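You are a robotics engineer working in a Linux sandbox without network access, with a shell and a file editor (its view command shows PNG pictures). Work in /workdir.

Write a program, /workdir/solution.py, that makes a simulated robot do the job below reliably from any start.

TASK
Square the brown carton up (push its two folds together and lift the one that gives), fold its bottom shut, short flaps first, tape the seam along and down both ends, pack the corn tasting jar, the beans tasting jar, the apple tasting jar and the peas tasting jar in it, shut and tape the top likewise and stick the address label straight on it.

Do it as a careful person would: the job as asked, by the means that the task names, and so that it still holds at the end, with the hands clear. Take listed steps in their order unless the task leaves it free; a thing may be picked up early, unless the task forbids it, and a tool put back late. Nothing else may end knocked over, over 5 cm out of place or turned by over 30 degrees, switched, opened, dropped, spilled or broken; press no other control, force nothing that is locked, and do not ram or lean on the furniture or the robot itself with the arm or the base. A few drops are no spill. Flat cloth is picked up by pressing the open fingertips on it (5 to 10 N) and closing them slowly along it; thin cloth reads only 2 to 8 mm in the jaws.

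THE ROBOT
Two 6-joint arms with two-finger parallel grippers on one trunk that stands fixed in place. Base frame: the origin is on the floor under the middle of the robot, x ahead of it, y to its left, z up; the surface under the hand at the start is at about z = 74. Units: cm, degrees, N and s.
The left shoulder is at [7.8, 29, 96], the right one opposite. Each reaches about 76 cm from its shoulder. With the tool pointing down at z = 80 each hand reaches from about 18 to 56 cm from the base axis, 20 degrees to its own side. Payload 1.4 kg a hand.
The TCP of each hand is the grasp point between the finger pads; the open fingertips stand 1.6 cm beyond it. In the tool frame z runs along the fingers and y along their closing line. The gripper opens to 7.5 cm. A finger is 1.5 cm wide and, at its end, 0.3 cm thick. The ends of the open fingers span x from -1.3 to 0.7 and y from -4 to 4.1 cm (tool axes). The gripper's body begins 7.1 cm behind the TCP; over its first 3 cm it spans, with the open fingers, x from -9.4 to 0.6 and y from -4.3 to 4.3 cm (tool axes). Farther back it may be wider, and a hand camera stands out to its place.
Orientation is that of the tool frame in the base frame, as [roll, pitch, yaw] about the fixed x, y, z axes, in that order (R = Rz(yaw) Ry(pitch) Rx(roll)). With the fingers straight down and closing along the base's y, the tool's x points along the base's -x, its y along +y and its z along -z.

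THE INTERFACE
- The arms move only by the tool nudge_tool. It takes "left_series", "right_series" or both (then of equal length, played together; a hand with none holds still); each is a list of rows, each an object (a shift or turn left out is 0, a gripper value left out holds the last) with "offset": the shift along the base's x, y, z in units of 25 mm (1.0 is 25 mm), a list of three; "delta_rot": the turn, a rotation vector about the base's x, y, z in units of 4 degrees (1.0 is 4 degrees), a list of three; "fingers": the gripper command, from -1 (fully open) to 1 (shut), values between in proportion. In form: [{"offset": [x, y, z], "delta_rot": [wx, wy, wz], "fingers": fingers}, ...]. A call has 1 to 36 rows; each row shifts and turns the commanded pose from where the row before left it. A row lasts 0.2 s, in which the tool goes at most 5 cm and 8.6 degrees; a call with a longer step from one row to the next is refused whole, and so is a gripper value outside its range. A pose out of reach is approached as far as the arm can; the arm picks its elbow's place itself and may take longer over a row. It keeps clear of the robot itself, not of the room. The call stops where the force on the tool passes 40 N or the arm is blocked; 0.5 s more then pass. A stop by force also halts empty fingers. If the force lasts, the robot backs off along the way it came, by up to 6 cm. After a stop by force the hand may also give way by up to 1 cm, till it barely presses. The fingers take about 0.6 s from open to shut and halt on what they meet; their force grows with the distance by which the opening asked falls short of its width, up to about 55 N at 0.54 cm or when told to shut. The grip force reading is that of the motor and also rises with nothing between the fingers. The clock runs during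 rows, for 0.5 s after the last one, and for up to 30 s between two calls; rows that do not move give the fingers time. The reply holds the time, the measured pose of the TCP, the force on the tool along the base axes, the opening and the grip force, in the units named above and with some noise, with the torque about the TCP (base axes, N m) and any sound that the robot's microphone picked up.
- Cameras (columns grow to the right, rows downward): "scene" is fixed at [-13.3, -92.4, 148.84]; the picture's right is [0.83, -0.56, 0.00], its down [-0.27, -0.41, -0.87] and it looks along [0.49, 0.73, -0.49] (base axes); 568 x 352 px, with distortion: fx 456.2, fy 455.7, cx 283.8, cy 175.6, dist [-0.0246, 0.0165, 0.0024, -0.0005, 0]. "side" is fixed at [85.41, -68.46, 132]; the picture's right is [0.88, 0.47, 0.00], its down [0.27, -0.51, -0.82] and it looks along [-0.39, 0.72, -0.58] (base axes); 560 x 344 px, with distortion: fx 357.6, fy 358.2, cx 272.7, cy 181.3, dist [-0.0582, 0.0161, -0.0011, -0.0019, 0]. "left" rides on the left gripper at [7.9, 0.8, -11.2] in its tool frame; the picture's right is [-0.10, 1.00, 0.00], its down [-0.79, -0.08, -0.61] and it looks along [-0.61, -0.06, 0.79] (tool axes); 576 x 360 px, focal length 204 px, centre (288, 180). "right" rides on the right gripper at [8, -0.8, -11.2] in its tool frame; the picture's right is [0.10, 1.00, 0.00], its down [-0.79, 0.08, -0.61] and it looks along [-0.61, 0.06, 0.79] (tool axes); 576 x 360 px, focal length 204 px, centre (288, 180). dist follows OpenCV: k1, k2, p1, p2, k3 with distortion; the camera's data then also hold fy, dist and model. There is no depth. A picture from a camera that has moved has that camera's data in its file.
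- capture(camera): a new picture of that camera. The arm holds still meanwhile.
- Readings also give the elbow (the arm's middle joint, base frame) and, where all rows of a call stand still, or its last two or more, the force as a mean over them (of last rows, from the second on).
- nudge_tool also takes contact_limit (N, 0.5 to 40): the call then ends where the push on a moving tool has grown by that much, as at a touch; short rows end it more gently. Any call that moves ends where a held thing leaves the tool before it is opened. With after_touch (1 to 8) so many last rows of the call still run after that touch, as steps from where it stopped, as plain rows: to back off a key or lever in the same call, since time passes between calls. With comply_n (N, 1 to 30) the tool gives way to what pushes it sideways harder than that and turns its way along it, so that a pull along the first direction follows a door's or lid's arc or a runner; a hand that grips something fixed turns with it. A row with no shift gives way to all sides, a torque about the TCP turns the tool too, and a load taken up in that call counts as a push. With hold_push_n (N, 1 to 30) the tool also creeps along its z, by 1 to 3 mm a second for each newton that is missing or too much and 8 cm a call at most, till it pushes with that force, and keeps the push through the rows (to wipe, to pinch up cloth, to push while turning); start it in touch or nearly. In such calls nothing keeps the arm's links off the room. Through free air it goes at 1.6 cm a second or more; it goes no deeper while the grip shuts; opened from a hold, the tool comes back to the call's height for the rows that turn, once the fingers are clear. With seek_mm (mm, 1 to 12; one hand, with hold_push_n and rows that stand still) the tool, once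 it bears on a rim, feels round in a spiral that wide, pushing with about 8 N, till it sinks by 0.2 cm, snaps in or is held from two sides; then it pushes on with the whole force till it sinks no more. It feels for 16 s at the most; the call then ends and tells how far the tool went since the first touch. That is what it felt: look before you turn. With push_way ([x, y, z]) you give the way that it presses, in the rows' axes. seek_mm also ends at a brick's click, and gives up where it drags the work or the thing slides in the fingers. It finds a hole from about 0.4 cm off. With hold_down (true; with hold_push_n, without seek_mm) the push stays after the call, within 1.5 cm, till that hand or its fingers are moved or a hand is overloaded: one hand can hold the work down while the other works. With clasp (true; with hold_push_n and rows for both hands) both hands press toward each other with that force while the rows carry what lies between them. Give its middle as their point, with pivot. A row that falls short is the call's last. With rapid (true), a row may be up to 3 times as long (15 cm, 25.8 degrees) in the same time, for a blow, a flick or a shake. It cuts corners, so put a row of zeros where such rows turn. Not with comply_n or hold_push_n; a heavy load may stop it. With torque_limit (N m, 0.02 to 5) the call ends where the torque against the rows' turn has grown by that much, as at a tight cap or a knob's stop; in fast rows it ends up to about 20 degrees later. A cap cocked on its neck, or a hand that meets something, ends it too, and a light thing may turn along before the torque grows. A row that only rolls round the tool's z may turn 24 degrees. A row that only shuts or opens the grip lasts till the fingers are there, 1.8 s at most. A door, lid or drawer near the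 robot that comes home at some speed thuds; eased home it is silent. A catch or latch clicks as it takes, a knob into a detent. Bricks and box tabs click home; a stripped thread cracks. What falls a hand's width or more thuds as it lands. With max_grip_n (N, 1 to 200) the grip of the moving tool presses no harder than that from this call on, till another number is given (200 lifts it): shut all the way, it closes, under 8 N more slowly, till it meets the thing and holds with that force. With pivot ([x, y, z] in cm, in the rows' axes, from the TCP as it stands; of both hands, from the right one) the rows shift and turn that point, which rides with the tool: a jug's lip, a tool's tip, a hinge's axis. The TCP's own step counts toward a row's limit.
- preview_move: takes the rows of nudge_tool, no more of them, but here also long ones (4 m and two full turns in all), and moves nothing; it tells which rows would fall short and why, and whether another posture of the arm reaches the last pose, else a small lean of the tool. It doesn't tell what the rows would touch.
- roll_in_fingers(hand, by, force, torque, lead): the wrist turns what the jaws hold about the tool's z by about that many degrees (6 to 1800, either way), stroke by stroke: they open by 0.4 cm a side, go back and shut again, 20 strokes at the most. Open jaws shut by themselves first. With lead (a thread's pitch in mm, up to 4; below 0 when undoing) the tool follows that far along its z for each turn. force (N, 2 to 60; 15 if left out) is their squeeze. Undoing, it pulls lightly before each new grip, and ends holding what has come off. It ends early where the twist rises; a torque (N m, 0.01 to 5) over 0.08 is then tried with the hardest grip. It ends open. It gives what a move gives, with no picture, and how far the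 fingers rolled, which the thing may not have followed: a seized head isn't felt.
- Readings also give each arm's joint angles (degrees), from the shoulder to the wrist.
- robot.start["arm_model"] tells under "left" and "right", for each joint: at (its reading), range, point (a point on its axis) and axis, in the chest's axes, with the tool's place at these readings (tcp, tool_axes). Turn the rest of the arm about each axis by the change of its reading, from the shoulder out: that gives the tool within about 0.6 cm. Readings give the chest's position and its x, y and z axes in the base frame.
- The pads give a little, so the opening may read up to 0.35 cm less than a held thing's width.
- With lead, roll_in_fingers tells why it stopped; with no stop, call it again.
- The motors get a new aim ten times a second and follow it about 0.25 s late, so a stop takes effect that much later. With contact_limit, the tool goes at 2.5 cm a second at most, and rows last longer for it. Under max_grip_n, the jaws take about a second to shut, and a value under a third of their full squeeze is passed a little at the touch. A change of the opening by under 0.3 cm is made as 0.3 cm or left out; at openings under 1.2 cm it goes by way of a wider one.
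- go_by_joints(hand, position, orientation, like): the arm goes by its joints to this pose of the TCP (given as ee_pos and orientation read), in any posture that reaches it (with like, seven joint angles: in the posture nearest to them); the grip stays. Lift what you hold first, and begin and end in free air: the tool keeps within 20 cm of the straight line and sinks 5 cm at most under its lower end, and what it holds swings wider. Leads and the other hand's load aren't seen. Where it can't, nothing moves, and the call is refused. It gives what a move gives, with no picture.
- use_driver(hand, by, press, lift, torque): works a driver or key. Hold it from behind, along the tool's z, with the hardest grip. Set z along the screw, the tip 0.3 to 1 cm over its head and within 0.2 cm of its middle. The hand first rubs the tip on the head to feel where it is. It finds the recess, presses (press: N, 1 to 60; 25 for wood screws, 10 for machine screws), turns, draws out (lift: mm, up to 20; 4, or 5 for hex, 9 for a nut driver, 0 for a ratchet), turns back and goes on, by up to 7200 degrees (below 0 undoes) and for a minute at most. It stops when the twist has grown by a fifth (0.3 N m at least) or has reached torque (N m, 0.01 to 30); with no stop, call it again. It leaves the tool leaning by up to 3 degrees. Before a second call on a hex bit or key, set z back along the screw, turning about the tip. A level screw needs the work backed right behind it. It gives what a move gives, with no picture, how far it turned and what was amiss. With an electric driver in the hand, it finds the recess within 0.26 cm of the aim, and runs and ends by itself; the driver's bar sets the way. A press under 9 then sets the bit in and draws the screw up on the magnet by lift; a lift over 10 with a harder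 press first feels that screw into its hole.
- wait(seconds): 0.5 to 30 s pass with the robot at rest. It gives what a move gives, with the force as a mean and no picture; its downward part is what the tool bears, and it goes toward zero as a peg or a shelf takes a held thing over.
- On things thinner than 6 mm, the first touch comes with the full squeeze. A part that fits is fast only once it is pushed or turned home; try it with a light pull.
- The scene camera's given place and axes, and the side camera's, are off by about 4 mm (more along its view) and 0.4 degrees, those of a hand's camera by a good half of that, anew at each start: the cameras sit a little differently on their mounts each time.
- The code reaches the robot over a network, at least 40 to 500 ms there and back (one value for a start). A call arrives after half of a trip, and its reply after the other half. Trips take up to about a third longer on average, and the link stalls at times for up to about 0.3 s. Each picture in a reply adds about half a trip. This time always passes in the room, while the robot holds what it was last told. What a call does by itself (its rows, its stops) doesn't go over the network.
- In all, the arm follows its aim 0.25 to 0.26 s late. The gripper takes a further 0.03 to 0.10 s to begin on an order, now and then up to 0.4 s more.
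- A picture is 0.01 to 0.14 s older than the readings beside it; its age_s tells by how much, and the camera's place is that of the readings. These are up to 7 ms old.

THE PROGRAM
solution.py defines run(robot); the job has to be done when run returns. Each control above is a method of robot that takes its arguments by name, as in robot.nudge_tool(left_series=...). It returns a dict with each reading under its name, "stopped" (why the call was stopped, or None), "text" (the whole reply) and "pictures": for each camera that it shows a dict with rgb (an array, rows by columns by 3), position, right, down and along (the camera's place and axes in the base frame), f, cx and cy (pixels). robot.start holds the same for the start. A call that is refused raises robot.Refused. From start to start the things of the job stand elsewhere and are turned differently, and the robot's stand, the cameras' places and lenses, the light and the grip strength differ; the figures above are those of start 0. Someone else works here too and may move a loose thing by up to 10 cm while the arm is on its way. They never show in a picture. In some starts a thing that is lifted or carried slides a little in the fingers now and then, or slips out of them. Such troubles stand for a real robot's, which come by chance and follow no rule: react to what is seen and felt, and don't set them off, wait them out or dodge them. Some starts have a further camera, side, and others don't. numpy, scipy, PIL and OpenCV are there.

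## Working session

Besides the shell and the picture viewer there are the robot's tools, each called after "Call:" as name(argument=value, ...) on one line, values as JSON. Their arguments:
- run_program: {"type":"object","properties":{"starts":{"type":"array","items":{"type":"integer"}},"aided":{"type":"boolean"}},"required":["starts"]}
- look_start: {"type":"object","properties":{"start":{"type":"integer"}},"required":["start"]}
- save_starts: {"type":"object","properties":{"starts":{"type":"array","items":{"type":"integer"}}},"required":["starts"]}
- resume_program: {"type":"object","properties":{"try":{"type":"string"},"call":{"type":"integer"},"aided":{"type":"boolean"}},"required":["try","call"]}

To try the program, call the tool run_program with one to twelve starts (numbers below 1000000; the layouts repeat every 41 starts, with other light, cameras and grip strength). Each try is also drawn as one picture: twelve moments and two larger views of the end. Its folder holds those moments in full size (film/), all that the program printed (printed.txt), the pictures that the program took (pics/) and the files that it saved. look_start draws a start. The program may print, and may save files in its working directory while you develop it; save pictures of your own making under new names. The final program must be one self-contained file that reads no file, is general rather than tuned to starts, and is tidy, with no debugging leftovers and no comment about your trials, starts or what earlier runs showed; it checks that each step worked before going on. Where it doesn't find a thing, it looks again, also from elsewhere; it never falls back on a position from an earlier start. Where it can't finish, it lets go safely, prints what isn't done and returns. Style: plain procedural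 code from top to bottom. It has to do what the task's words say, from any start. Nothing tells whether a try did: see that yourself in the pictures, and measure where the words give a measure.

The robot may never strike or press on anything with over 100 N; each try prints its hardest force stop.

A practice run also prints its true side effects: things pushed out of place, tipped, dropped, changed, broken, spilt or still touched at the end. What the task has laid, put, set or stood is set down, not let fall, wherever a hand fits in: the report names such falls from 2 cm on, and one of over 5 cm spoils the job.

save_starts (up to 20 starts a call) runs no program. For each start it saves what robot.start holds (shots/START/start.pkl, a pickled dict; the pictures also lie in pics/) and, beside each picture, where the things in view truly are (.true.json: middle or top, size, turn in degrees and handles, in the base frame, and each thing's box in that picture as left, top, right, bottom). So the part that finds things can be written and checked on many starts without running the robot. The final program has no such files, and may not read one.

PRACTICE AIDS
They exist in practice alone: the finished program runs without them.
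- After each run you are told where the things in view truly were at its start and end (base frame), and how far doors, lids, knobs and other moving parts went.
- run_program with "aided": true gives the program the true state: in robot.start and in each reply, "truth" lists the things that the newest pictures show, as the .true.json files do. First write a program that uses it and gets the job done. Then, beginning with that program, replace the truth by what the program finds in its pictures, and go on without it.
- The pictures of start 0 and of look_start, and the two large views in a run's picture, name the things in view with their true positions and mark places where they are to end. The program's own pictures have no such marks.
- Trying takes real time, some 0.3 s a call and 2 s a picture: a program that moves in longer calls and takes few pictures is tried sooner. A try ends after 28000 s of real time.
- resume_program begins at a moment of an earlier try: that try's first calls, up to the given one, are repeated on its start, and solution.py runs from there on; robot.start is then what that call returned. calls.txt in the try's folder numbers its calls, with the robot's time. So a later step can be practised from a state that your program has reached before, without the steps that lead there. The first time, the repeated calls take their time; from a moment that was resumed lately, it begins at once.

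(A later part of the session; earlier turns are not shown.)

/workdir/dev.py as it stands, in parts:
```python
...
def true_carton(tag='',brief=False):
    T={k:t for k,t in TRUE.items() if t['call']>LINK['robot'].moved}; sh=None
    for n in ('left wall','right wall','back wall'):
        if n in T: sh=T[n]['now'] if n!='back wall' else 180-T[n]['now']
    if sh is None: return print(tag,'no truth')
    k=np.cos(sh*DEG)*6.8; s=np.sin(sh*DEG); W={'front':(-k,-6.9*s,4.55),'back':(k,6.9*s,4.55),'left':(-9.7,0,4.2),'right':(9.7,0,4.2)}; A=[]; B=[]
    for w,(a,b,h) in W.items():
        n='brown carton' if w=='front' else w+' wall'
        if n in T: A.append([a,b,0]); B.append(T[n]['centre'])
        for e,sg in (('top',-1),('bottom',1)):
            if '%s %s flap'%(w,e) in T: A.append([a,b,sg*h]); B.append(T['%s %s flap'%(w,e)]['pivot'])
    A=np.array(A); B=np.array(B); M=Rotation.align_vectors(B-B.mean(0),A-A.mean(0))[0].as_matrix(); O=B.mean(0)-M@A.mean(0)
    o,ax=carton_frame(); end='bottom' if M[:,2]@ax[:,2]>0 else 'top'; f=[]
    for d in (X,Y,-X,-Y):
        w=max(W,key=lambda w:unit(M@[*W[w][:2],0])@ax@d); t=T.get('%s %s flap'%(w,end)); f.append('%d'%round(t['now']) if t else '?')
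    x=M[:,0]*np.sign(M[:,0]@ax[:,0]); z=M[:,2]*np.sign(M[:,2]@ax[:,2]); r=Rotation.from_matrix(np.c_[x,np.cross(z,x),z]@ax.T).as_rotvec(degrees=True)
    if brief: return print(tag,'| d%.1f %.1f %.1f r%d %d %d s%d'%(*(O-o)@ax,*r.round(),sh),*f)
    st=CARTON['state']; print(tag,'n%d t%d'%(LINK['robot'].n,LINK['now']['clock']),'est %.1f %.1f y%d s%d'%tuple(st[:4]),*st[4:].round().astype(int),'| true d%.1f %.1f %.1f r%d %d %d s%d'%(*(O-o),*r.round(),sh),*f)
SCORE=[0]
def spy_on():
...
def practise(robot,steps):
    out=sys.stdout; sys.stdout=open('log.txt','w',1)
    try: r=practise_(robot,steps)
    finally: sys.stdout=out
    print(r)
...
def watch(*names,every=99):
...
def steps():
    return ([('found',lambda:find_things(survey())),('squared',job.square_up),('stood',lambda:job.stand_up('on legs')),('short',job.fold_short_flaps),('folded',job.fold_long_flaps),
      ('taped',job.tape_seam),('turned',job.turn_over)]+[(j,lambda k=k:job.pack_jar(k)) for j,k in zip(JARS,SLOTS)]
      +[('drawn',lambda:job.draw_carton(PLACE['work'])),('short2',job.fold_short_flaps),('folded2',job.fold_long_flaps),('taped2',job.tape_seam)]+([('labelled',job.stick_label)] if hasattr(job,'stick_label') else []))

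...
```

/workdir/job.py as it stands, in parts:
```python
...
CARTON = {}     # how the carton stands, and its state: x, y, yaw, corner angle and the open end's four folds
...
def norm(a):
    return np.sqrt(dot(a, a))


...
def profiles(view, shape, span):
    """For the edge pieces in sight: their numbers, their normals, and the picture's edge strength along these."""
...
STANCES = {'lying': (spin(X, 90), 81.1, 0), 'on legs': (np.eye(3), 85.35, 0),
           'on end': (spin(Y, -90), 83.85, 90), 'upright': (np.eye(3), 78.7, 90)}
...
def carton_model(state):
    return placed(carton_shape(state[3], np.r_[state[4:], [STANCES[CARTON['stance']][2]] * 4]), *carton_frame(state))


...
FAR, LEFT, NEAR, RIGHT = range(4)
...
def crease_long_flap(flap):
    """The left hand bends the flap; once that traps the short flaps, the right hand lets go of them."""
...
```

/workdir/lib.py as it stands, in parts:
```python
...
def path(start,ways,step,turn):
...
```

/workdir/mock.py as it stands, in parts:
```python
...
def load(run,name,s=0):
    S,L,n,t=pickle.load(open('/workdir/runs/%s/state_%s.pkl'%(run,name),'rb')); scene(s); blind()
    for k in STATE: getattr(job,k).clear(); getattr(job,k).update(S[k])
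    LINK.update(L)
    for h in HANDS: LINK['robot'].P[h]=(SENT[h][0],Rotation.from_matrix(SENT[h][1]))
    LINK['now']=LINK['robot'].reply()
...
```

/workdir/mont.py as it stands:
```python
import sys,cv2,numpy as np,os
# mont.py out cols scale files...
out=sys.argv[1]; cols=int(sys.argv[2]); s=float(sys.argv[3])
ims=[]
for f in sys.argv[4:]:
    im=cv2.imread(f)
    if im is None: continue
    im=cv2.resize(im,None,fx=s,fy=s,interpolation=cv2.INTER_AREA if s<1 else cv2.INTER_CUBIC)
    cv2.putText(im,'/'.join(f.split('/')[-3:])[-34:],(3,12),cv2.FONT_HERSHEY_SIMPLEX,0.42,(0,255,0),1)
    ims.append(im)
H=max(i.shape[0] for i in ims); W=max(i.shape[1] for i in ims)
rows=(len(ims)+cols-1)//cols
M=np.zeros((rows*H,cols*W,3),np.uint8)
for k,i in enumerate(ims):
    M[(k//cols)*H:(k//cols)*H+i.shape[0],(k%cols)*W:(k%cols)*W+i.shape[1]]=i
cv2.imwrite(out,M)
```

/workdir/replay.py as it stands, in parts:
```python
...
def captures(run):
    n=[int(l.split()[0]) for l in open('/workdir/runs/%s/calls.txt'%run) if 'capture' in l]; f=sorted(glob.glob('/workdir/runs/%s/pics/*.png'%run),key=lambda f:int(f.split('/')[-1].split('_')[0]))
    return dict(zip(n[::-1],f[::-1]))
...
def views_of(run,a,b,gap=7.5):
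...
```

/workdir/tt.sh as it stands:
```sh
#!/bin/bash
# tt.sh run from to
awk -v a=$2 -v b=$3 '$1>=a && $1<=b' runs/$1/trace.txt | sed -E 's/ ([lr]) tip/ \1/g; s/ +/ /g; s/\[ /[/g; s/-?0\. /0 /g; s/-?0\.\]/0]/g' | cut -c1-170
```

```bash
cd /workdir && for s in 82 118; do echo "--- $s"; cut -c1-170 runs/125_start$s/log.txt | sed -n '/== folded /,/== taped/p'; done; ./tt.sh 125_start82 252 274
```

```text
--- 82
== folded n163 t321
see 0.45 n169 t327 est 43.8 -8.6 y-35 s89 85 54 89 54 | true d0.2 -0.3 -0.1 r-1 1 0 s89 87 52 87 52
see 0.44 n178 t342 est 44.4 -8.8 y4 s90 86 53 88 54 | true d0.2 -0.2 -0.1 r-2 0 1 s89 87 51 87 51
see 0.45 n184 t347 est 44.3 -8.6 y4 s91 87 53 88 52 | true d0.2 -0.4 -0.1 r-2 0 1 s89 87 51 87 51
see 0.47 n193 t361 est 44.3 -8.5 y8 s90 89 52 89 53 | true d0.2 -0.2 -0.1 r-2 0 0 s89 87 51 87 51
inhand gun 0.50 [-0.1 -0.1  0.1] [0. 1. 0.]
see 0.49 n206 t378 est 44.3 -8.5 y7 s90 88 53 87 54 | true d0.3 -0.3 -0.1 r-2 0 0 s89 87 51 87 51
inhand gun 0.49 [ 0.1  0.  -0. ] [ 0. -0. -0.]
see 0.39 n214 t392 est 44.3 -8.6 y8 s90 91 92 89 93 | true d0.3 -0.3 -0.1 r-2 0 -1 s89 90 89 90 90
  NOTE 236 heard: snap
inhand gun 0.55 [-0. -0. -0.] [0. 0. 0.]
see 0.38 n253 t484 est 44.4 -8.7 y8 s90 90 91 90 90 | true d0.3 -0.0 -0.1 r-1 0 -1 s91 90 90 90 90
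shown [1.42 1.39 1.43 1.42 1.43 1.43]
shown [1.19 1.26 1.22 1.17 1.24 1.25]
== taped n254 t486
--- 118
== folded n190 t324
see 0.45 n196 t329 est 41.4 -10.0 y-34 s90 89 54 89 53 | true d-0.3 0.3 -0.1 r-1 1 1 s89 87 52 87 52
see 0.45 n205 t342 est 43.7 -8.6 y5 s89 90 51 88 53 | true d-0.4 0.4 -0.1 r-2 0 0 s89 87 51 87 51
see 0.43 n211 t345 est 43.4 -8.8 y6 s91 91 52 88 54 | true d-0.1 0.6 -0.1 r-2 0 -1 s89 87 51 87 51
see 0.46 n220 t356 est 44.2 -8.6 y9 s90 90 50 86 53 | true d-0.1 0.4 -0.1 r-2 0 -1 s89 87 51 87 51
inhand gun 0.52 [-0.2 -0.   0.1] [-0.  1. -0.]
see 0.45 n233 t369 est 44.3 -8.8 y8 s88 87 52 86 53 | true d-0.2 0.6 -0.1 r-2 0 -1 s89 87 51 87 51
inhand gun 0.48 [ 0.   0.  -0.1] [ 0. -0. -0.]
see 0.41 n241 t381 est 44.3 -9.0 y7 s90 90 92 89 89 | true d-0.2 0.6 -0.2 r-2 0 0 s89 90 90 90 90
  NOTE 267 heard: snap
inhand gun 0.40 [-0.2 -0.1  0.3] [0. 2. 1.]
see 0.39 n284 t474 est 44.4 -9.0 y7 s91 90 92 89 90 | true d-0.1 0.6 -0.1 r-2 0 0 s91 90 90 90 90
shown [1.46 1.52 1.48 1.45 1.4  1.39]
shown [1.22 1.25 1.28 1.2  1.21 1.18]
== taped n285 t482
255 travel l[43.6 4.8 89.5] d[0 0.3 -0.1] F[0 -1 -1] T[0 0 0] w7.5
256 travel r[47.4 -21.1 89.5] d[-0.1 0.4 -0.2] F[1 1 -1] T[0 0 0] w7.5
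261 travel r[36.5 -17.4 97.7] d[0 0.3 -0.2] F[0 0 -1] T[0 0 0] w7.5
265 travel r[47.6 -21. 89.6] d[0.1 0.4 -0.1] F[0 -1 -1] T[0 0 0] w7.5
266 carry l[44.2 4.2 84.8] d[0.3 1.5 0.2] F[-1 9 2] T[-0.4 0 -0.4] w7.4 r[47.7 -20.3 84.6] d[0.5 -0.8 0 ] F[-2 -9 4] T[0.2 0.2 0.6] w7.4
267 carry l[44.1 4.4 84.8] d[0.3 1.6 0.1] F[-1 15 4] T[-0.5 0.2 -0.9] w7.3 r[47.9 -20.3 84.8] d[0.6 -0.8 0.1] F[2 -15 0] T[0.3 0 1. ] w7.3
268 carry l[38.7 1.3 83. ] d[-0.3 1.7 0.3] F[-2 17 3] T[-1. -0.1 0.1] w7.3 r[36. -23.1 83. ] d[-0.4 -0.3 0.3] F[-2 -12 5] T[0.9 -0.1 -0.1] w7.4
269 carry l[39.3 1.7 84.4] d[0.1 0.3 -0.3] F[-2 2 0] T[0 0 0] w7.5 r[36.3 -24.3 84.5] d[0.1 0.4 -0.3] F[-1 0 0] T[0 0 0] w7.5
270 travel l[33.5 27.1 96.1] d[0 0 -0.2] F[2 0 1] T[0 0 0] w7.5
271 travel r[32.8 -14.3 95.3] d[0 0.5 -0.4] F[2 0 0] T[0 0.1 0 ] w7.5
```

```bash
cd /workdir && for s in 82 118 103; do echo "--- $s"; cut -c1-170 runs/125_start$s/log.txt | sed -n '1,/== folded /p'; done; ls runs/125_start82 runs/125_start82/pics | head -80
```

```text
--- 82
== found n46 t79
see 0.47 n72 t142 est 53.8 -17.0 y-88 s91 -1 0 0 -4 | true d0.2 -0.1 0.0 r0 0 0 s92 0 0 0 0
== squared n73 t144
see 0.49 n78 t149 est 53.7 -17.0 y-89 s91 -1 1 0 -1 | true d0.2 -0.1 0.0 r0 0 0 s92 0 0 0 0
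see 0.51 n95 t179 est 44.1 -9.1 y-29 s88 1 0 2 -1 | true d0.3 -0.2 0.1 r0 0 0 s89 0 0 0 0
== stood n96 t182
see 0.48 n107 t203 est 44.5 -9.5 y-28 s89 47 -1 0 0 | true d0.3 -0.0 0.1 r0 0 0 s89 48 0 2 0
see 0.46 n116 t223 est 44.6 -9.5 y-27 s89 60 0 96 0 | true d0.3 -0.2 0.1 r0 0 0 s89 62 0 97 0
== short n119 t235
see 0.48 n124 t237 est 44.6 -9.4 y-27 s89 91 -1 83 1 | true d0.2 -0.3 0.1 r0 0 0 s89 98 0 99 0
see 0.49 n139 t265 est 44.5 -9.4 y-26 s87 88 33 79 0 | true d0.3 -0.1 0.1 r0 0 0 s88 87 33 81 0
see 0.45 n152 t285 est 44.0 -8.4 y-34 s90 86 27 82 26 | true d0.1 -0.3 -0.1 r-1 1 0 s89 83 27 83 24
see 0.47 n162 t318 est 43.9 -8.6 y-36 s90 85 56 87 54 | true d0.2 -0.3 -0.1 r-1 1 1 s89 87 52 87 52
== folded n163 t321
--- 118
== found n46 t69
see 0.48 n101 t169 est 43.3 -6.7 y-51 s92 0 -1 -4 0 | true d-0.3 0.4 0.0 r0 0 0 s92 0 0 0 0
== squared n102 t171
see 0.47 n107 t177 est 43.2 -6.7 y-50 s92 3 1 1 0 | true d-0.2 0.4 0.0 r0 0 -1 s92 0 0 0 0
see 0.48 n122 t201 est 42.3 -10.5 y-28 s85 -2 -2 -2 -1 | true d-0.2 0.4 0.1 r0 0 0 s85 0 -1 -1 0
== stood n123 t203
see 0.45 n134 t222 est 42.4 -10.6 y-25 s87 45 -3 -1 3 | true d-0.1 0.5 0.1 r0 0 1 s87 48 -2 2 0
see 0.49 n143 t239 est 42.6 -10.7 y-25 s88 62 -1 90 2 | true d-0.2 0.5 0.1 r0 0 1 s88 62 -2 90 0
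== short n146 t250
see 0.49 n151 t251 est 42.6 -10.4 y-25 s88 99 0 91 1 | true d-0.2 0.2 0.1 r0 0 1 s88 97 -2 98 0
see 0.49 n166 t275 est 42.5 -10.5 y-24 s88 87 32 80 0 | true d-0.2 0.4 0.1 r0 0 0 s88 87 32 81 0
see 0.45 n179 t291 est 41.6 -9.6 y-33 s90 84 28 83 28 | true d-0.2 0.5 -0.1 r-1 1 0 s89 84 29 84 23
see 0.47 n189 t322 est 41.4 -9.9 y-34 s90 89 55 89 49 | true d-0.3 0.3 -0.1 r-1 1 1 s89 87 52 87 52
== folded n190 t324
--- 103
== found n46 t69
see 0.47 n86 t163 est 41.3 -27.2 y-64 s92 -1 -1 0 -2 | true d0.2 0.4 0.0 r0 0 0 s92 0 0 0 0
== squared n87 t165
see 0.46 n92 t168 est 41.4 -27.1 y-64 s92 1 -6 -2 -5 | true d0.0 0.3 0.0 r0 0 0 s92 0 0 0 0
  STOP 95 stopped in row 1 (right hand): the held thing left the tool; the commanded pose 
see 0.46 n110 t194 est 45.9 -22.6 y-29 s87 1 -5 -1 0 | true d-0.0 0.2 0.1 r0 0 0 s86 0 -6 0 0
== stood n111 t196
see 0.39 n123 t217 est 46.2 -22.7 y-25 s86 46 -7 -3 2 | true d0.1 0.4 0.1 r0 0 0 s87 48 -8 2 0
see 0.41 n132 t236 est 46.6 -22.7 y-25 s88 66 -8 94 1 | true d-0.0 0.3 0.1 r0 0 1 s88 63 -8 98 0
== short n135 t247
see 0.42 n140 t248 est 46.6 -22.8 y-25 s87 97 -10 88 5 | true d-0.0 0.3 0.1 r0 0 0 s88 99 -8 99 0
see 0.47 n155 t272 est 46.3 -22.5 y-22 s87 83 30 77 1 | true d-0.0 0.2 0.1 r0 0 0 s87 88 32 80 0
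see 0.42 n168 t288 est 45.2 -22.1 y-30 s89 84 23 83 30 | true d0.2 0.3 0.1 r0 0 0 s90 84 26 84 30
see 0.46 n178 t325 est 45.0 -22.3 y-30 s89 85 52 89 52 | true d0.0 0.3 0.1 r0 0 1 s89 87 52 87 52
== folded n179 t327
runs/125_start82:
calls.txt
film
film.png
log.txt
looks.pkl
pics
printed.txt
solution.py
state_apple.pkl
state_beans.pkl
state_corn.pkl
state_failed.pkl
state_folded.pkl
state_found.pkl
state_peas.pkl
state_short.pkl
state_squared.pkl
state_stood.pkl
state_taped.pkl
state_turned.pkl
trace.txt

runs/125_start82/pics:
000_left.json
000_left.png
000_right.json
000_right.png
000_scene.json
000_scene.png
000_side.json
000_side.png
003_left.json
003_left.png
006_left.json
006_left.png
008_left.json
008_left.png
011_left.json
011_left.png
013_left.json
013_left.png
016_left.json
016_left.png
018_left.json
018_left.png
021_left.json
021_left.png
023_left.json
023_left.png
026_left.json
026_left.png
030_right.json
030_right.png
032_right.json
032_right.png
035_right.json
035_right.png
037_right.json
037_right.png
039_right.json
039_right.png
042_right.json
042_right.png
045_right.json
045_right.png
047_right.json
047_right.png
050_right.json
050_right.png
052_right.json
052_right.png
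055_scene.json
055_scene.png
056_side.json
056_side.png
062_right.json
062_right.png
063_scene.json
063_scene.png
```

```bash
cd /workdir && python3 - <<'E'
s=open('dev.py').read()
s=s.replace("""f.append('%d'%round(t['now']) if t else '?')
""","""f.append('%d'%round(t['now']) if t else '?')
        t=T.get('%s %s flap'%(w,'top' if end=='bottom' else 'bottom'))
        if t and abs(t['now']-STANCES[CARTON['stance']][2])>3: legs.append('leg%d:%d'%(len(f)-1,t['now']))
    f+=legs
""").replace("else 'top'; f=[]","else 'top'; f=[]; legs=[]")
open('dev.py','w').write(s)
E
cat > solution.py <<'E'
import sys; sys.path.insert(0,'/workdir')
from dev import *
def run(robot):
    watch('crease_long_flap',every=1)
    S=steps()[:4]+[('x',lambda:(job.crease_long_flap(LEFT),job.crease_long_flap(RIGHT)))]
    practise(robot,S)
E
cat replay.py
```

```text
from mock import *
import glob,json
def captures(run):
    n=[int(l.split()[0]) for l in open('/workdir/runs/%s/calls.txt'%run) if 'capture' in l]; f=sorted(glob.glob('/workdir/runs/%s/pics/*.png'%run),key=lambda f:int(f.split('/')[-1].split('_')[0]))
    return dict(zip(n[::-1],f[::-1]))
def picture(f):
    d=json.load(open(f[:-4]+'.json')); d['rgb']=cv2.imread(f)[...,::-1].copy(); return f[:-4].split('_')[-1],d
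def true_things(run,n): 
    f=captures(run)[n][:-4]+'.true.json'; return {t['name']:t for t in json.load(open(f))['things']}
LOOK=job.look
def views_of(run,a,b,gap=7.5):
    C=captures(run); M=LINK['robot']; P=[picture(C[n]) for n in sorted(C) if a<=n<=b]; out=[]; S={}
    if os.path.exists('/workdir/runs/%s/looks.pkl'%run):
        f=open('/workdir/runs/%s/looks.pkl'%run,'rb')
        while f.peek(1): x=pickle.load(f); S[x[0]]=x[1:]
    def pose(c,d):
        s=M.start; p0=s['pictures'][c]; R0=Rotation.from_euler('xyz',s[c+'_orientation'],degrees=True).as_matrix(); A=lambda d:Rotation.from_matrix(np.c_[d['right'],d['down'],d['along']]).as_matrix()
        R=A(d)@A(p0).T@R0; p=np.array(d['position'])-R@R0.T@(np.array(p0['position'])-s[c+'_ee_pos']); M.P[c]=(p,Rotation.from_matrix(R)); M.w[c]=gap; LINK['now']=M.reply(); SENT[c]=(p,R)
    for c,d in P:
        if c in HANDS and len(P)<8: pose(c,d)
    for n,(c,d) in zip([n for n in sorted(C) if a<=n<=b],P):
        if n in S:
            LINK['now']=S[n][0]
            for k in STATE: getattr(job,k).clear(); getattr(job,k).update(S[n][1][k])
        elif c in HANDS: pose(c,d)
        M.capture=lambda camera:{'pictures':{c:d}}; out.append(LOOK(c))
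    return out
def overlay(v,*shapes,scale=1):
    im=cv2.resize(v['rgb'][...,::-1],None,fx=scale,fy=scale)
    for sh,col in zip(shapes,((0,0,255),(0,255,0))):
        for e in sh[0][profiles(v,sh,3)[0]]: a,b=((project(v,e)+.5)*scale*16-8).astype(int); cv2.line(im,tuple(a),tuple(b),col,1,16,4)
    return im
```

Call:
resume_program(try="125_start82", call=119, aided=true)

```text
start 82: the program ran to its end; ended at 306 s after 77 calls; force stops 0; side effects: none; picture: runs/126_start82/film.png
truly, at the start (base frame, cm): brown carton middle [53.9, -12.5, 74.2], turned -87.0 degrees; corn tasting jar middle [47.7, 7.6, 77.9], turned 75.0 degrees; brown carton inside top [49.9, -12.7, 81.1], turned -87.0 degrees; beans tasting jar middle [50.0, 16.2, 77.9], turned 75.0 degrees; apple tasting jar middle [39.4, 9.8, 77.9], turned 75.0 degrees; peas tasting jar middle [41.7, 18.5, 77.9], turned 75.0 degrees; address label middle [60.7, 15.8, 81.5], turned -85.0 degrees; tasting jar board middle [44.7, 13.0, 74.4], turned 75.0 degrees; brown carton left bottom flap middle [46.2, -10.1, 74.8], turned to 0.0 degrees (shut 90.0, open 0.0); brown carton front bottom flap middle [45.9, -12.9, 74.2], turned to 0.0 degrees (shut 90.0, open 0.0); brown carton back bottom flap middle [46.5, -26.3, 75.0], turned to 0.0 degrees (shut 90.0, open 0.0); brown carton left wall middle [53.8, -9.7, 74.8], turned to 2.0 degrees (shut 90.0, open 0.0); brown carton right bottom flap middle [47.0, -29.1, 74.4], turned to -0.0 degrees (shut 90.0, open 0.0); brown carton back wall middle [54.5, -26.0, 75.0], turned to 178.0 degrees (shut 90.0, open 0.0); brown carton right wall middle [54.6, -28.8, 74.4], turned to 2.0 degrees (shut 90.0, open 0.0); brown carton left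 top flap middle [61.4, -9.4, 74.8], turned to 0.0 degrees (shut 90.0, open 0.0)
truly, at the end (base frame, cm): brown carton middle [48.0, -2.9, 85.0], turned 146.0 degrees; corn tasting jar middle [47.7, 7.6, 77.9], turned 75.0 degrees; brown carton inside top [44.2, -8.6, 89.2], turned 146.0 degrees; beans tasting jar middle [50.0, 16.2, 77.9], turned 75.0 degrees; apple tasting jar middle [39.4, 9.8, 77.9], turned 75.0 degrees; peas tasting jar middle [41.7, 18.5, 77.9], turned 75.0 degrees; address label middle [60.7, 15.8, 81.5], turned -85.0 degrees; brown carton right bottom flap middle [39.0, -5.1, 89.8], turned to 83.2 degrees (shut 90.0, open 0.0); brown carton back bottom flap middle [41.2, -13.1, 93.1], turned to 24.5 degrees (shut 90.0, open 0.0); brown carton right wall middle [36.0, -3.3, 85.2], turned to 89.9 degrees (shut 90.0, open 0.0); brown carton front bottom flap middle [47.2, -4.0, 92.7], turned to 27.1 degrees (shut 90.0, open 0.0); brown carton back wall middle [40.3, -14.4, 85.4], turned to 90.1 degrees (shut 90.0, open 0.0); brown carton left bottom flap middle [49.4, -12.0, 89.8], turned to 83.2 degrees (shut 90.0, open 0.0); brown carton right top flap middle [35.9, -3.5, 77.6], turned to -0.7 degrees (shut 90.0, open 0.0); brown carton back top flap middle [40.2, -14.6, 77.4], turned to 0.8 degrees (shut 90.0, open 0.0); brown carton left wall middle [52.2, -14.0, 85.2], turned to 89.9 degrees (shut 90.0, open 0.0)
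truly, parts that move: brown carton left bottom flap turns from 90 (shut) to 0 (open) degrees: 0 at the start, 0 to 105.1 on the way, 83.2 at the end; brown carton front bottom flap turns from 90 (shut) to 0 (open) degrees: 0 at the start, -0.5 to 64.4 on the way, 27.1 at the end; brown carton back bottom flap turns from 90 (shut) to 0 (open) degrees: 0 at the start, -7.9 to 45.8 on the way, 24.5 at the end; brown carton left wall turns from 90 (shut) to 0 (open) degrees: 2 at the start, 2 to 135 on the way, 89.9 at the end; brown carton right bottom flap turns from 90 (shut) to 0 (open) degrees: -0 at the start, -0 to 99 on the way, 83.2 at the end; brown carton back wall turns from 90 (shut) to 0 (open) degrees: 178 at the start, 45 to 178 on the way, 90.1 at the end; brown carton right wall turns from 90 (shut) to 0 (open) degrees: 2 at the start, 2 to 135 on the way, 89.9 at the end; brown carton left top flap turns from 90 (shut) to 0 (open) degrees: 0 at the start, 0 to 0.5 on the way, 0.5 at the end
done
```

```bash
cd /workdir && cat runs/126_start82/log.txt; ls runs/126_start82/pics/*.png | tail -24 | xargs -n1 basename | tr '\n' ' '
```

```text
see 0.48 n124 t237 est 44.6 -9.4 y-27 s89 91 -1 86 1 | true d0.2 -0.3 0.1 r0 0 0 s89 98 0 99 0
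l[-6.3 7.1 9.7] F[-2 0 -1] | d0.3 -0.1 0.1 r0 0 0 s89 98 0 99 0
l[-6.3 7.  9.6] F[-1 1 0] | d0.3 -0.1 0.1 r0 0 0 s89 98 0 99 0
l[-6.2 4.8 9.3] F[-1 2 6] | d0.3 -0.2 0.1 r0 0 0 s88 98 22 99 0
l[-6.2 3.1 8.1] F[0 0 3] | d0.4 -0.3 0.1 r0 0 0 s88 98 46 99 0
r[0.1 -5.4 12.6] F[-1 -1 -2] | d0.4 -0.2 0.1 r0 0 0 s88 88 46 85 0
l[-6.1 2.3 6.9] F[-1 1 4] | d0.4 -0.2 0.1 r0 0 1 s88 89 64 87 0
l[-6.1 3.6 8.4] F[3 -1 2] | d0.4 -0.2 0.1 r0 0 1 s88 88 43 84 0
l[-12.1  3.3  8.4] F[2 0 -2] | d0.0 -0.1 0.1 r0 0 2 s88 87 33 82 0
see 0.48 n156 t272 est 44.4 -9.3 y-25 s87 85 34 80 -1 | true d0.2 -0.2 0.1 r0 0 0 s88 87 33 82 0
l[-5.2 -6.8 8.4] F[-3 2 -2] | d0.3 -0.1 0.1 r0 0 0 s88 87 33 82 0
l[-5.1 -7.1 8.5] F[0 -1 3] | d0.3 -0.2 0.1 r0 0 0 s88 87 32 81 -1
l[-5. -5.5 8.4] F[2 -2 5] | d0.3 -0.3 0.1 r0 0 -1 s89 83 25 82 22
l[-4.8 -4.  7.5] F[1 0 3] | d0.4 -0.0 0.1 r0 0 -1 s90 86 27 86 46
l[-3.9 -3.5 9.8] F[-4 3 18] | d1.8 -1.9 1.7 r-19 6 -1 s90 86 27 86 46 leg2:-12
l[-4.9 -4.6 7.7] F[0 -1 2] | d0.4 -0.7 -0.1 r-1 1 -3 s90 86 27 85 40
l[-9.3 -1.4 10.5] F[2 -1 0] | d-0.6 0.4 -0.1 r-1 1 -8 s89 83 27 83 24
== x n196 t305
195_scene.png 196_side.png 197_left.png 198_right.png 200_scene.png 201_side.png 202_left.png 203_right.png 205_scene.png 206_side.png 207_left.png 208_right.png 210_scene.png 211_side.png 212_left.png 213_right.png 216_scene.png 217_side.png 218_left.png 219_right.png 222_scene.png 223_side.png 224_left.png 225_right.png 
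```

```bash
cd /workdir && ./py mont.py tmp/a.png 2 1.3 runs/126_start82/pics/{205_scene,206_side,210_scene,211_side}.png && ./tt.sh 126_start82 150 196
```

```text
150 crease_long_flap l[35.5 -0.9 93.8] d[0 0 -0.1] F[2 0 -2] T[0.1 0 0 ] w3.0
152 travel l[33.2 -11.3 98. ] d[-0.1 -0.1 0 ] F[0 1 -1] T[0 0 0] w3.0
157 travel l[32.9 -11.5 98.1] d[0 0 0] F[0 2 -2] T[0 0 0] w3.0
158 crease_long_flap l[36.7 -13.2 93.8] d[0 0.2 0 ] F[-2 3 -2] T[0 0 0] w3.0
163 set_jaws l[36.8 -13.3 93.9] d[0.1 0 0.1] F[1 -2 1] T[0.1 0.1 0 ] w0.3
164 crease_long_flap l[36.7 -13.5 93.9] d[0 -0.1 0.1] F[-1 -1 3] T[-0.1 -0.1 0 ] w0.3
169 crease_long_flap l[37.5 -12.1 93.7] d[0.1 -0.2 0.3] F[1 -3 5] T[0.4 0.1 0 ] w0.3
174 crease_long_flap l[38.4 -10.8 92.8] d[0.3 -0.1 0.3] F[1 0 3] T[0.2 -0.1 0 ] w0.3
179 crease_long_flap l[39.4 -10.7 95.2] d[1. -0.6 3.4] F[-2 4 18] T[2.2 0.4 0.2] w0.3
184 travel r[31.1 -39. 96. ] d[0 0.3 0.1] F[2 0 1] T[0 0 0] w7.5
185 crease_long_flap l[38. -11.3 93. ] d[0.1 -0.3 0.2] F[0 -1 2] T[-0.1 -0.3 0 ] w0.3
190 set_jaws l[37.8 -11.1 92.7] d[-0.1 -0.1 -0.1] F[0 0 1] T[0 0 0] w3.0
191 crease_long_flap l[35.5 -6.5 95.9] d[0.1 0.1 -0.1] F[1 -1 0] T[0 0 0] w3.0
```

View /workdir/tmp/a.png

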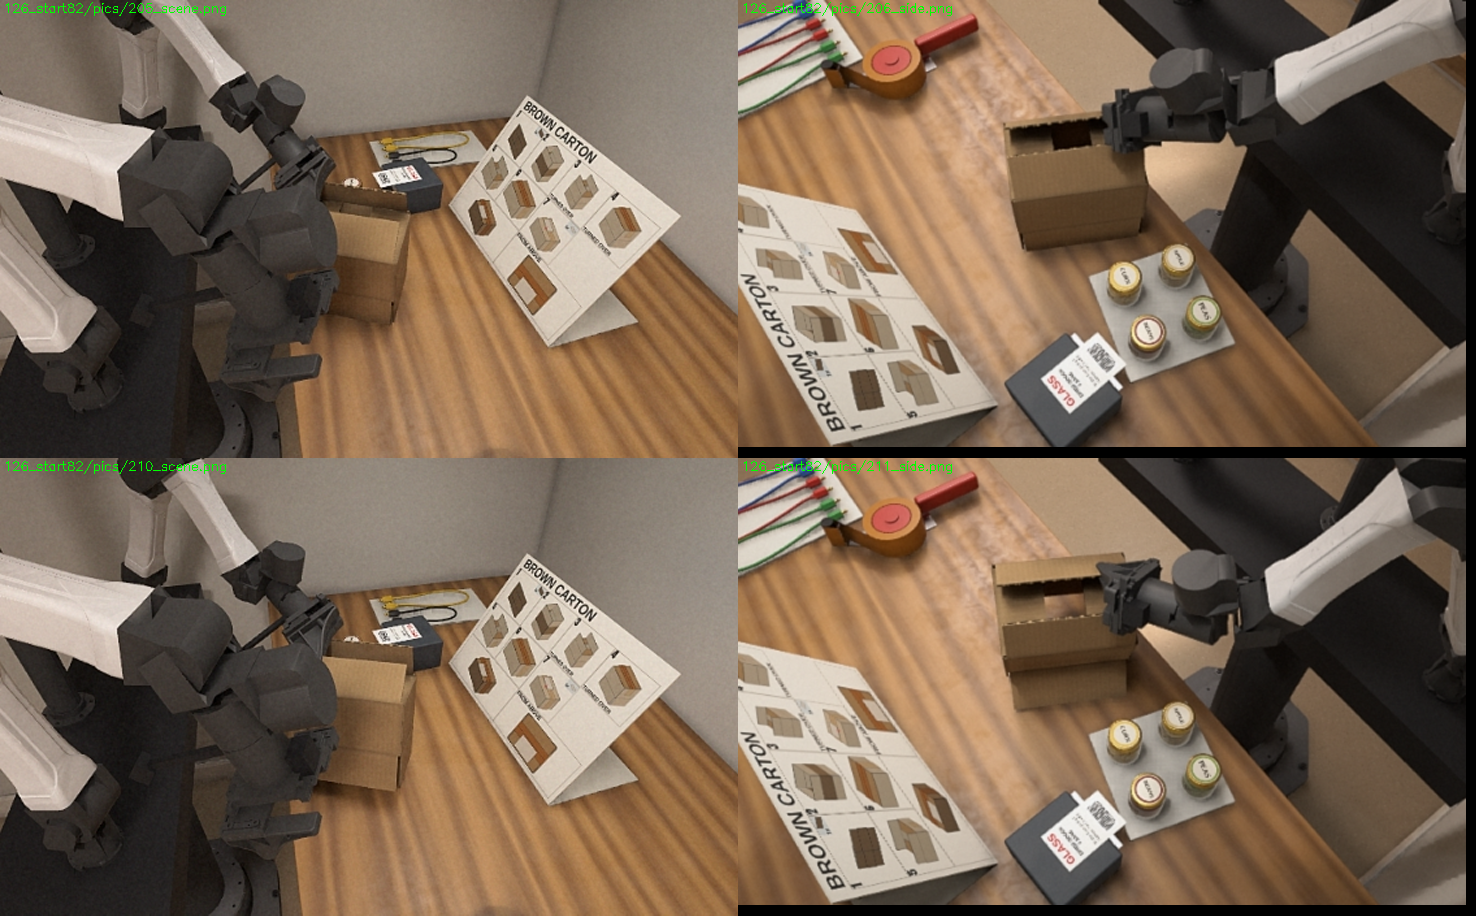

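```bash
cd /workdir && nproc && cat > tmp/scan1.py <<'E'
from replay import *
def events(run):
    C=captures(run)
    for l in open('/workdir/runs/%s/log.txt'%run):
        m=re.match(r'see (\S+) n(\d+) t\d+ est (\S+) (\S+) y(\S+) s(\S+) (.*) \| true d(\S+) (\S+) \S+ r(\S+) (\S+) (\S+) s(\S+) (.*)',l)
        if not m: continue
        g=m.groups(); n=int(g[1]); a=n
        while a-1 in C: a-=1
        est=np.r_[[float(x) for x in g[2:6]],[float(x) for x in g[6].split()]]
        true=np.r_[est[0]+float(g[7]),est[1]+float(g[8]),est[2]+float(g[11]),float(g[12]),[float(x) if x!='?' else np.nan for x in g[13].split()[:4]]]
        yield a,n,est,true
ANG=np.arange(-70,112,2)
def support(views,state,flap,angles):
    def shape(a): 
        s=state.copy(); s[4+flap]=a; return carton_model(s)
    lever=norm(shape(0)[0].mean(1)-shape(60)[0].mean(1))/FLAP; own=lever>0.3; out=[]
    for a in angles:
        e,f=shape(a); row=[]
        for v in views:
            seen,_,st=profiles(v,(e[own],f),2); H=np.full(own.sum(),np.nan); H[seen]=st[:,1:4].max(1); row.append(H)
        out.append(row)
    return lever[own],np.array(out)
if __name__=='__main__':
    run=sys.argv[1]; load(run,'found'); LINK['cameras']=['left','right','scene']; R=[]
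    for a,n,est,true in events(run):
        V=views_of(run,a,n); before=CARTON['state'].copy()
        st,sc=fit(V,carton_model,est,np.r_[0.3,0.3,1.5,1.5,[2]*4],(0.4,0.12))
        R.append((run,n,CARTON['stance'],[v['camera'] for v in V],before,st,sc,true,[support(V,st,k,np.r_[st[4+k],ANG]) for k in range(4)]))
    pickle.dump(R,open('/workdir/tmp/scan_%s.pkl'%run,'wb'))
E
time (ls runs | grep ^125 | xargs -P 5 -I{} ./py tmp/scan1.py {})
```

```text
2
real	3m23.915s
user	6m43.477s
sys	0m0.969s
```

```bash
cd /workdir && cat > tmp/scan2.py <<'E'
import pickle,glob,numpy as np
np.set_printoptions(precision=2,suppress=True,linewidth=170)
R=[r for f in sorted(glob.glob('/workdir/tmp/scan_125*.pkl')) for r in pickle.load(open(f,'rb'))]
ANG=np.arange(-70,112,2)
def sc(l,H,mode,c,base):
    w={'lever':l,'rim':(l>0.95)*1.,'sq':l**3}[mode]
    s=np.nansum(H*w,(1,2)); n=((~np.isnan(H))*w).sum((1,2))
    return (s+base*c)/(n+c)
print(len(R))
for mode in('lever','sq','rim'):
  for c,base in((4,0),(8,0),(8,0.2)):
    out=[]
    for margin in(0.05,0.1,0.15,0.2):
        fixed=broke=left=0
        for run,n,stance,cams,before,st,s,true,S in R:
            for k,(l,H) in enumerate(S):
                if np.isnan(true[4+k]): continue
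                v=sc(l,H,mode,c,base); new=ANG[v[1:].argmax()] if v[1:].max()>v[0]+margin else st[4+k]
                was,now=abs(st[4+k]-true[4+k])>12,abs(new-true[4+k])>12
                fixed+=was and not now; broke+=now and not was; left+=was and now
        out.append((fixed,broke,left))
    print(mode,c,base,*['%d/%d/%d'%o for o in out])
for run,n,stance,cams,before,st,s,true,S in R:
    for k,(l,H) in enumerate(S):
        if np.isnan(true[4+k]): continue
        v=sc(l,H,'lever',8,0); new=ANG[v[1:].argmax()] if v[1:].max()>v[0]+0.1 else st[4+k]
        if abs(st[4+k]-true[4+k])>12 or abs(new-true[4+k])>12: print(run[9:],n,stance,''.join(c[1] for c in cams),k,'true %d fit %d best %d'%(true[4+k],st[4+k],ANG[v[1:].argmax()]),'%.2f %.2f at true %.2f'%(v[0],v[1:].max(),v[1:][abs(ANG-true[4+k])<6].max(initial=0)))
E
./py tmp/scan2.py | awk 'NR<=10 || !($1==82 && $4=="" )' | head -110
```

```text
263
lever 4 0 42/159/7 42/127/7 37/110/12 31/93/18
lever 8 0 42/167/7 42/147/7 35/113/14 27/88/22
lever 8 0.2 42/144/7 41/106/8 32/78/17 28/38/21
sq 4 0 41/164/8 41/145/8 36/119/13 31/104/18
sq 8 0 39/182/10 39/156/10 33/132/16 27/102/22
sq 8 0.2 42/150/7 41/111/8 32/86/17 28/56/21
rim 4 0 38/188/11 37/161/12 37/140/12 30/129/19
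rim 8 0 38/208/11 37/180/12 31/143/18 27/123/22
rim 8 0.2 40/171/9 37/132/12 33/100/16 29/74/20
101 110 on legs ici 0 true 0 fit 5 best -58 0.00 0.21 at true 0.05
101 139 on legs eici 0 true 97 fit 95 best 48 0.21 0.32 at true 0.21
101 177 on legs ici 2 true 87 fit 88 best -4 0.10 0.28 at true 0.17
101 188 on legs ici 0 true 87 fit 86 best 46 0.00 0.25 at true 0.07
101 188 on legs ici 2 true 87 fit 88 best -6 0.05 0.30 at true 0.14
101 197 on legs ici 2 true 87 fit 88 best -20 0.05 0.29 at true 0.21
101 203 on legs eici 0 true 87 fit 87 best 12 0.08 0.31 at true 0.06
101 203 on legs eici 2 true 87 fit 88 best 34 0.00 0.26 at true 0.08
101 212 on legs ici 2 true 87 fit 84 best -20 0.17 0.33 at true 0.20
101 233 on legs ieici 0 true 90 fit 89 best 52 0.04 0.35 at true 0.18
101 272 on legs ici 1 true 90 fit 95 best 74 0.19 0.46 at true 0.16
101 272 on legs ici 2 true 90 fit 88 best -44 0.14 0.35 at true 0.20
101 272 on legs ici 3 true 90 fit 94 best -34 0.18 0.31 at true 0.20
101 278 on legs ici 1 true 90 fit 95 best 74 0.20 0.44 at true 0.16
101 278 on legs ici 2 true 90 fit 87 best -44 0.15 0.34 at true 0.18
101 278 on legs ici 3 true 90 fit 94 best 6 0.20 0.32 at true 0.21
101 280 on legs i 1 true 90 fit 93 best 38 0.10 0.28 at true 0.16
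101 280 on legs i 2 true 90 fit 84 best -36 0.02 0.33 at true 0.04
101 280 on legs i 3 true 90 fit 96 best 58 0.13 0.43 at true 0.14
101 301 on legs eci 2 true 90 fit 84 best -38 0.09 0.25 at true 0.08
101 309 on legs ieici 0 true 90 fit 90 best 50 0.00 0.34 at true 0.11
101 309 on legs ieici 1 true 90 fit 87 best 18 0.25 0.40 at true 0.21
101 309 on legs ieici 2 true 90 fit 89 best 16 0.00 0.24 at true 0.11
101 348 on legs ici 1 true 90 fit 83 best 74 0.12 0.45 at true 0.27
101 348 on legs ici 2 true 90 fit 89 best -44 0.00 0.36 at true 0.16
101 348 on legs ici 3 true 90 fit 90 best 8 0.20 0.33 at true 0.20
101 350 on legs i 1 true 90 fit 84 best 18 0.14 0.33 at true 0.16
101 350 on legs i 2 true 90 fit 89 best -28 0.01 0.35 at true 0.09
101 352 on legs i 1 true 90 fit 86 best 38 0.13 0.29 at true 0.16
101 352 on legs i 2 true 90 fit 88 best -38 0.02 0.30 at true 0.06
101 352 on legs i 3 true 90 fit 91 best 56 0.15 0.35 at true 0.13
103 140 on legs eici 0 true 99 fit 97 best 22 0.19 0.39 at true 0.21
103 140 on legs eici 2 true 99 fit 88 best 86 0.08 0.38 at true 0.10
103 178 on legs ici 2 true 87 fit 88 best -12 0.23 0.35 at true 0.26
103 185 on legs eici 2 true 87 fit 88 best 24 0.15 0.31 at true 0.28
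103 194 on legs ici 0 true 87 fit 85 best -24 0.25 0.37 at true 0.25
103 215 on legs ieici 0 true 90 fit 88 best -24 0.15 0.30 at true 0.21
103 253 on legs ici 0 true 90 fit 88 best -24 0.01 0.36 at true 0.13
103 253 on legs ici 1 true 90 fit 89 best 58 0.15 0.47 at true 0.19
103 253 on legs ici 2 true 90 fit 88 best 12 0.16 0.38 at true 0.17
103 253 on legs ici 3 true 90 fit 89 best 18 0.19 0.34 at true 0.20
103 423 upright eici 0 true 97 fit 92 best 82 0.15 0.42 at true 0.15
103 461 upright ici 2 true 87 fit 85 best -10 0.23 0.33 at true 0.25
103 468 upright eici 0 true 87 fit 85 best -26 0.15 0.36 at true 0.19
103 483 upright eici 0 true 87 fit 88 best -32 0.04 0.36 at true 0.19
103 483 upright eici 2 true 87 fit 85 best -32 0.16 0.32 at true 0.17
103 513 upright ieici 0 true 90 fit 90 best -38 0.00 0.25 at true 0.21
103 549 upright ici 0 true 90 fit 88 best -14 0.06 0.33 at true 0.16
103 549 upright ici 1 true 90 fit 87 best 66 0.11 0.47 at true 0.12
103 549 upright ici 2 true 90 fit 89 best -24 0.08 0.20 at true 0.13
103 549 upright ici 3 true 90 fit 92 best 14 0.14 0.37 at true 0.14
103 564 upright ici 0 true 90 fit 90 best -16 0.00 0.35 at true 0.14
103 564 upright ici 2 true 90 fit 89 best 26 0.12 0.26 at true 0.12
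103 588 upright ici 0 true 90 fit 90 best -16 0.00 0.34 at true 0.19
116 147 on legs eici 0 true 98 fit 91 best 2 0.00 0.36 at true 0.00
116 147 on legs eici 2 true 99 fit 86 best 12 0.05 0.35 at true 0.05
116 185 on legs ici 0 true 87 fit 87 best 2 0.18 0.31 at true 0.24
116 185 on legs ici 1 true 52 fit 71 best 52 0.33 0.50 at true 0.50
116 185 on legs ici 2 true 87 fit 86 best -46 0.00 0.32 at true 0.13
116 196 on legs ici 0 true 87 fit 85 best 2 0.19 0.32 at true 0.21
116 196 on legs ici 1 true 52 fit 71 best 54 0.36 0.51 at true 0.51
116 196 on legs ici 2 true 87 fit 85 best -38 0.08 0.18 at true 0.14
116 205 on legs ici 0 true 87 fit 83 best 14 0.22 0.34 at true 0.18
116 205 on legs ici 1 true 52 fit 72 best 50 0.17 0.52 at true 0.52
116 205 on legs ici 2 true 87 fit 84 best -14 0.17 0.31 at true 0.21
116 215 on legs ici 0 true 87 fit 84 best 16 0.17 0.30 at true 0.18
116 215 on legs ici 1 true 52 fit 75 best 52 0.37 0.54 at true 0.54
116 215 on legs ici 2 true 87 fit 86 best -12 0.07 0.29 at true 0.15
116 224 on legs ici 0 true 87 fit 84 best 12 0.19 0.33 at true 0.17
116 224 on legs ici 1 true 51 fit 72 best 50 0.21 0.52 at true 0.52
116 224 on legs ici 2 true 87 fit 84 best -14 0.15 0.31 at true 0.23
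116 237 on legs eici 1 true 51 fit 72 best 70 0.35 0.43 at true 0.42
116 237 on legs eici 2 true 87 fit 87 best -2 0.20 0.33 at true 0.23
116 245 on legs ieici 0 true 90 fit 89 best 26 0.00 0.28 at true 0.18
116 245 on legs ieici 2 true 90 fit 91 best 106 0.25 0.37 at true 0.31
116 285 on legs ici 0 true 90 fit 89 best 24 0.00 0.32 at true 0.19
116 285 on legs ici 1 true 90 fit 89 best 76 0.17 0.50 at true 0.28
116 285 on legs ici 2 true 90 fit 90 best -30 0.00 0.28 at true 0.20
116 285 on legs ici 3 true 90 fit 87 best 70 0.20 0.40 at true 0.20
116 296 on legs ici 0 true 90 fit 89 best 24 0.07 0.33 at true 0.21
116 296 on legs ici 1 true 90 fit 93 best 76 0.26 0.52 at true 0.29
116 296 on legs ici 2 true 90 fit 89 best -30 0.03 0.26 at true 0.19
116 296 on legs ici 3 true 90 fit 87 best 72 0.19 0.42 at true 0.19
118 122 on legs ici 2 true -1 fit -2 best 88 0.05 0.22 at true 0.06
118 151 on legs eici 0 true 97 fit 99 best 82 0.10 0.31 at true 0.10
118 196 on legs eici 0 true 87 fit 88 best 36 0.07 0.35 at true 0.13
118 196 on legs eici 2 true 87 fit 88 best 42 0.14 0.28 at true 0.15
118 211 on legs eici 0 true 87 fit 90 best 46 0.00 0.37 at true 0.00
118 211 on legs eici 2 true 87 fit 87 best 48 0.00 0.11 at true 0.03
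118 220 on legs ici 0 true 87 fit 89 best 14 0.18 0.32 at true 0.18
118 241 on legs ieici 0 true 90 fit 90 best 22 0.05 0.27 at true 0.17
118 284 on legs ici 0 true 90 fit 89 best 22 0.07 0.36 at true 0.20
118 284 on legs ici 1 true 90 fit 92 best 76 0.25 0.55 at true 0.22
118 284 on legs ici 2 true 90 fit 88 best 32 0.05 0.30 at true 0.16
118 284 on legs ici 3 true 90 fit 89 best 74 0.12 0.42 at true 0.14
118 295 on legs ici 1 true 90 fit 90 best 76 0.12 0.54 at true 0.16
118 295 on legs ici 2 true 90 fit 90 best -30 0.00 0.34 at true 0.17
118 295 on legs ici 3 true 90 fit 74 best 74 0.43 0.43 at true 0.14
118 305 on end ici 1 true -24 fit 0 best -24 0.13 0.33 at true 0.33
118 310 on end eici 1 true -24 fit -4 best -26 0.21 0.41 at true 0.41
```

```bash
cd /workdir && cat > tmp/scan2.py <<'E'
import pickle,glob,numpy as np
np.set_printoptions(precision=2,suppress=True,linewidth=170)
R=[r for f in sorted(glob.glob('/workdir/tmp/scan_125*.pkl')) for r in pickle.load(open(f,'rb'))]
ANG=np.arange(-70,112,2)
def sc(l,H,mode,c,base):
    w={'lever':l,'rim':(l>0.95)*1.,'sq':l**3}[mode]
    s=np.nansum(H*w,(1,2)); n=((~np.isnan(H))*w).sum((1,2))
    return (s+base*c)/(n+c)
def pick(v,a,margin):
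    v=v[1:]+margin*(abs(ANG-a)<7); return ANG[v.argmax()]
for mode in('lever','sq'):
  for c,base in((4,0),(8,0),(8,0.2)):
    out=[]
    for margin in(0.03,0.06,0.1,0.15):
        fixed=broke=left=0
        for run,n,stance,cams,before,st,s,true,S in R:
            for k,(l,H) in enumerate(S):
                if np.isnan(true[4+k]) or before[4+k]>76: continue
                v=sc(l,H,mode,c,base); new=pick(v,st[4+k],margin)
                was,now=abs(st[4+k]-true[4+k])>12,abs(new-true[4+k])>12
                fixed+=was and not now; broke+=now and not was; left+=was and now
        out.append((fixed,broke,left))
    print(mode,c,base,*['%d/%d/%d'%o for o in out])
for run,n,stance,cams,before,st,s,true,S in R:
    for k,(l,H) in enumerate(S):
        if np.isnan(true[4+k]) or before[4+k]>76: continue
        v=sc(l,H,'lever',8,0.2); new=pick(v,st[4+k],0.1)
        if abs(new-true[4+k])>12 or abs(st[4+k]-true[4+k])>12 and run[9:] not in('82','85'): print(run[9:],n,stance,len(cams),k,'true %d fit %d new %d'%(true[4+k],st[4+k],new),'%.2f %.2f true %.2f'%(v[1:][abs(ANG-st[4+k])<7].max(),v[1:].max(),v[1:][abs(ANG-true[4+k])<6].max(initial=0)))
E
./py tmp/scan2.py | head -70
```

```text
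lever 4 0 35/11/2 35/9/2 35/5/2 28/5/9
lever 8 0 35/9/2 35/7/2 33/5/4 24/5/13
lever 8 0.2 35/9/2 35/6/2 32/4/5 24/2/13
sq 4 0 34/13/3 34/10/3 33/5/4 28/5/9
sq 8 0 33/12/4 33/9/4 32/5/5 25/5/12
sq 8 0.2 35/10/2 34/9/3 33/3/4 26/2/11
101 110 on legs 3 0 true 0 fit 5 new -22 0.20 0.32 true 0.22
116 185 on legs 3 1 true 52 fit 71 new 70 0.45 0.55 true 0.55
116 196 on legs 3 1 true 52 fit 71 new 54 0.43 0.56 true 0.56
116 205 on legs 3 1 true 52 fit 72 new 50 0.31 0.55 true 0.55
116 215 on legs 3 1 true 52 fit 75 new 52 0.44 0.57 true 0.57
116 224 on legs 3 1 true 51 fit 72 new 50 0.34 0.55 true 0.55
116 237 on legs 4 1 true 51 fit 72 new 70 0.46 0.46 true 0.45
118 305 on end 3 1 true -24 fit 0 new -24 0.27 0.42 true 0.42
118 310 on end 4 1 true -24 fit -4 new -26 0.32 0.46 true 0.46
119 125 on legs 3 0 true 15 fit 46 new 14 0.16 0.41 true 0.41
119 134 on legs 4 0 true 15 fit 49 new 10 0.25 0.37 true 0.37
119 166 on legs 4 1 true 2 fit 22 new 2 0.22 0.45 true 0.45
82 274 on end 3 1 true -23 fit 0 new 2 0.38 0.48 true 0.48
83 108 on legs 3 2 true 0 fit 7 new 14 0.35 0.35 true 0.30
83 306 on end 3 1 true -24 fit 1 new -22 0.35 0.48 true 0.48
83 311 on end 4 1 true -24 fit 6 new -22 0.26 0.56 true 0.56
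85 288 on end 3 1 true -23 fit 0 new -6 0.20 0.30 true 0.29
85 293 on end 4 1 true -23 fit -4 new 94 0.33 0.44 true 0.44
85 293 on end 4 2 true 1 fit -2 new 104 0.19 0.36 true 0.18
92 86 lying 3 2 true 0 fit 0 new -70 0.20 0.31 true 0.20
92 121 on legs 4 0 true 14 fit 50 new 14 0.17 0.38 true 0.38
92 130 on legs 4 0 true 12 fit 61 new 12 0.35 0.47 true 0.47
92 157 on legs 3 1 true 1 fit 28 new 2 0.24 0.47 true 0.47
```

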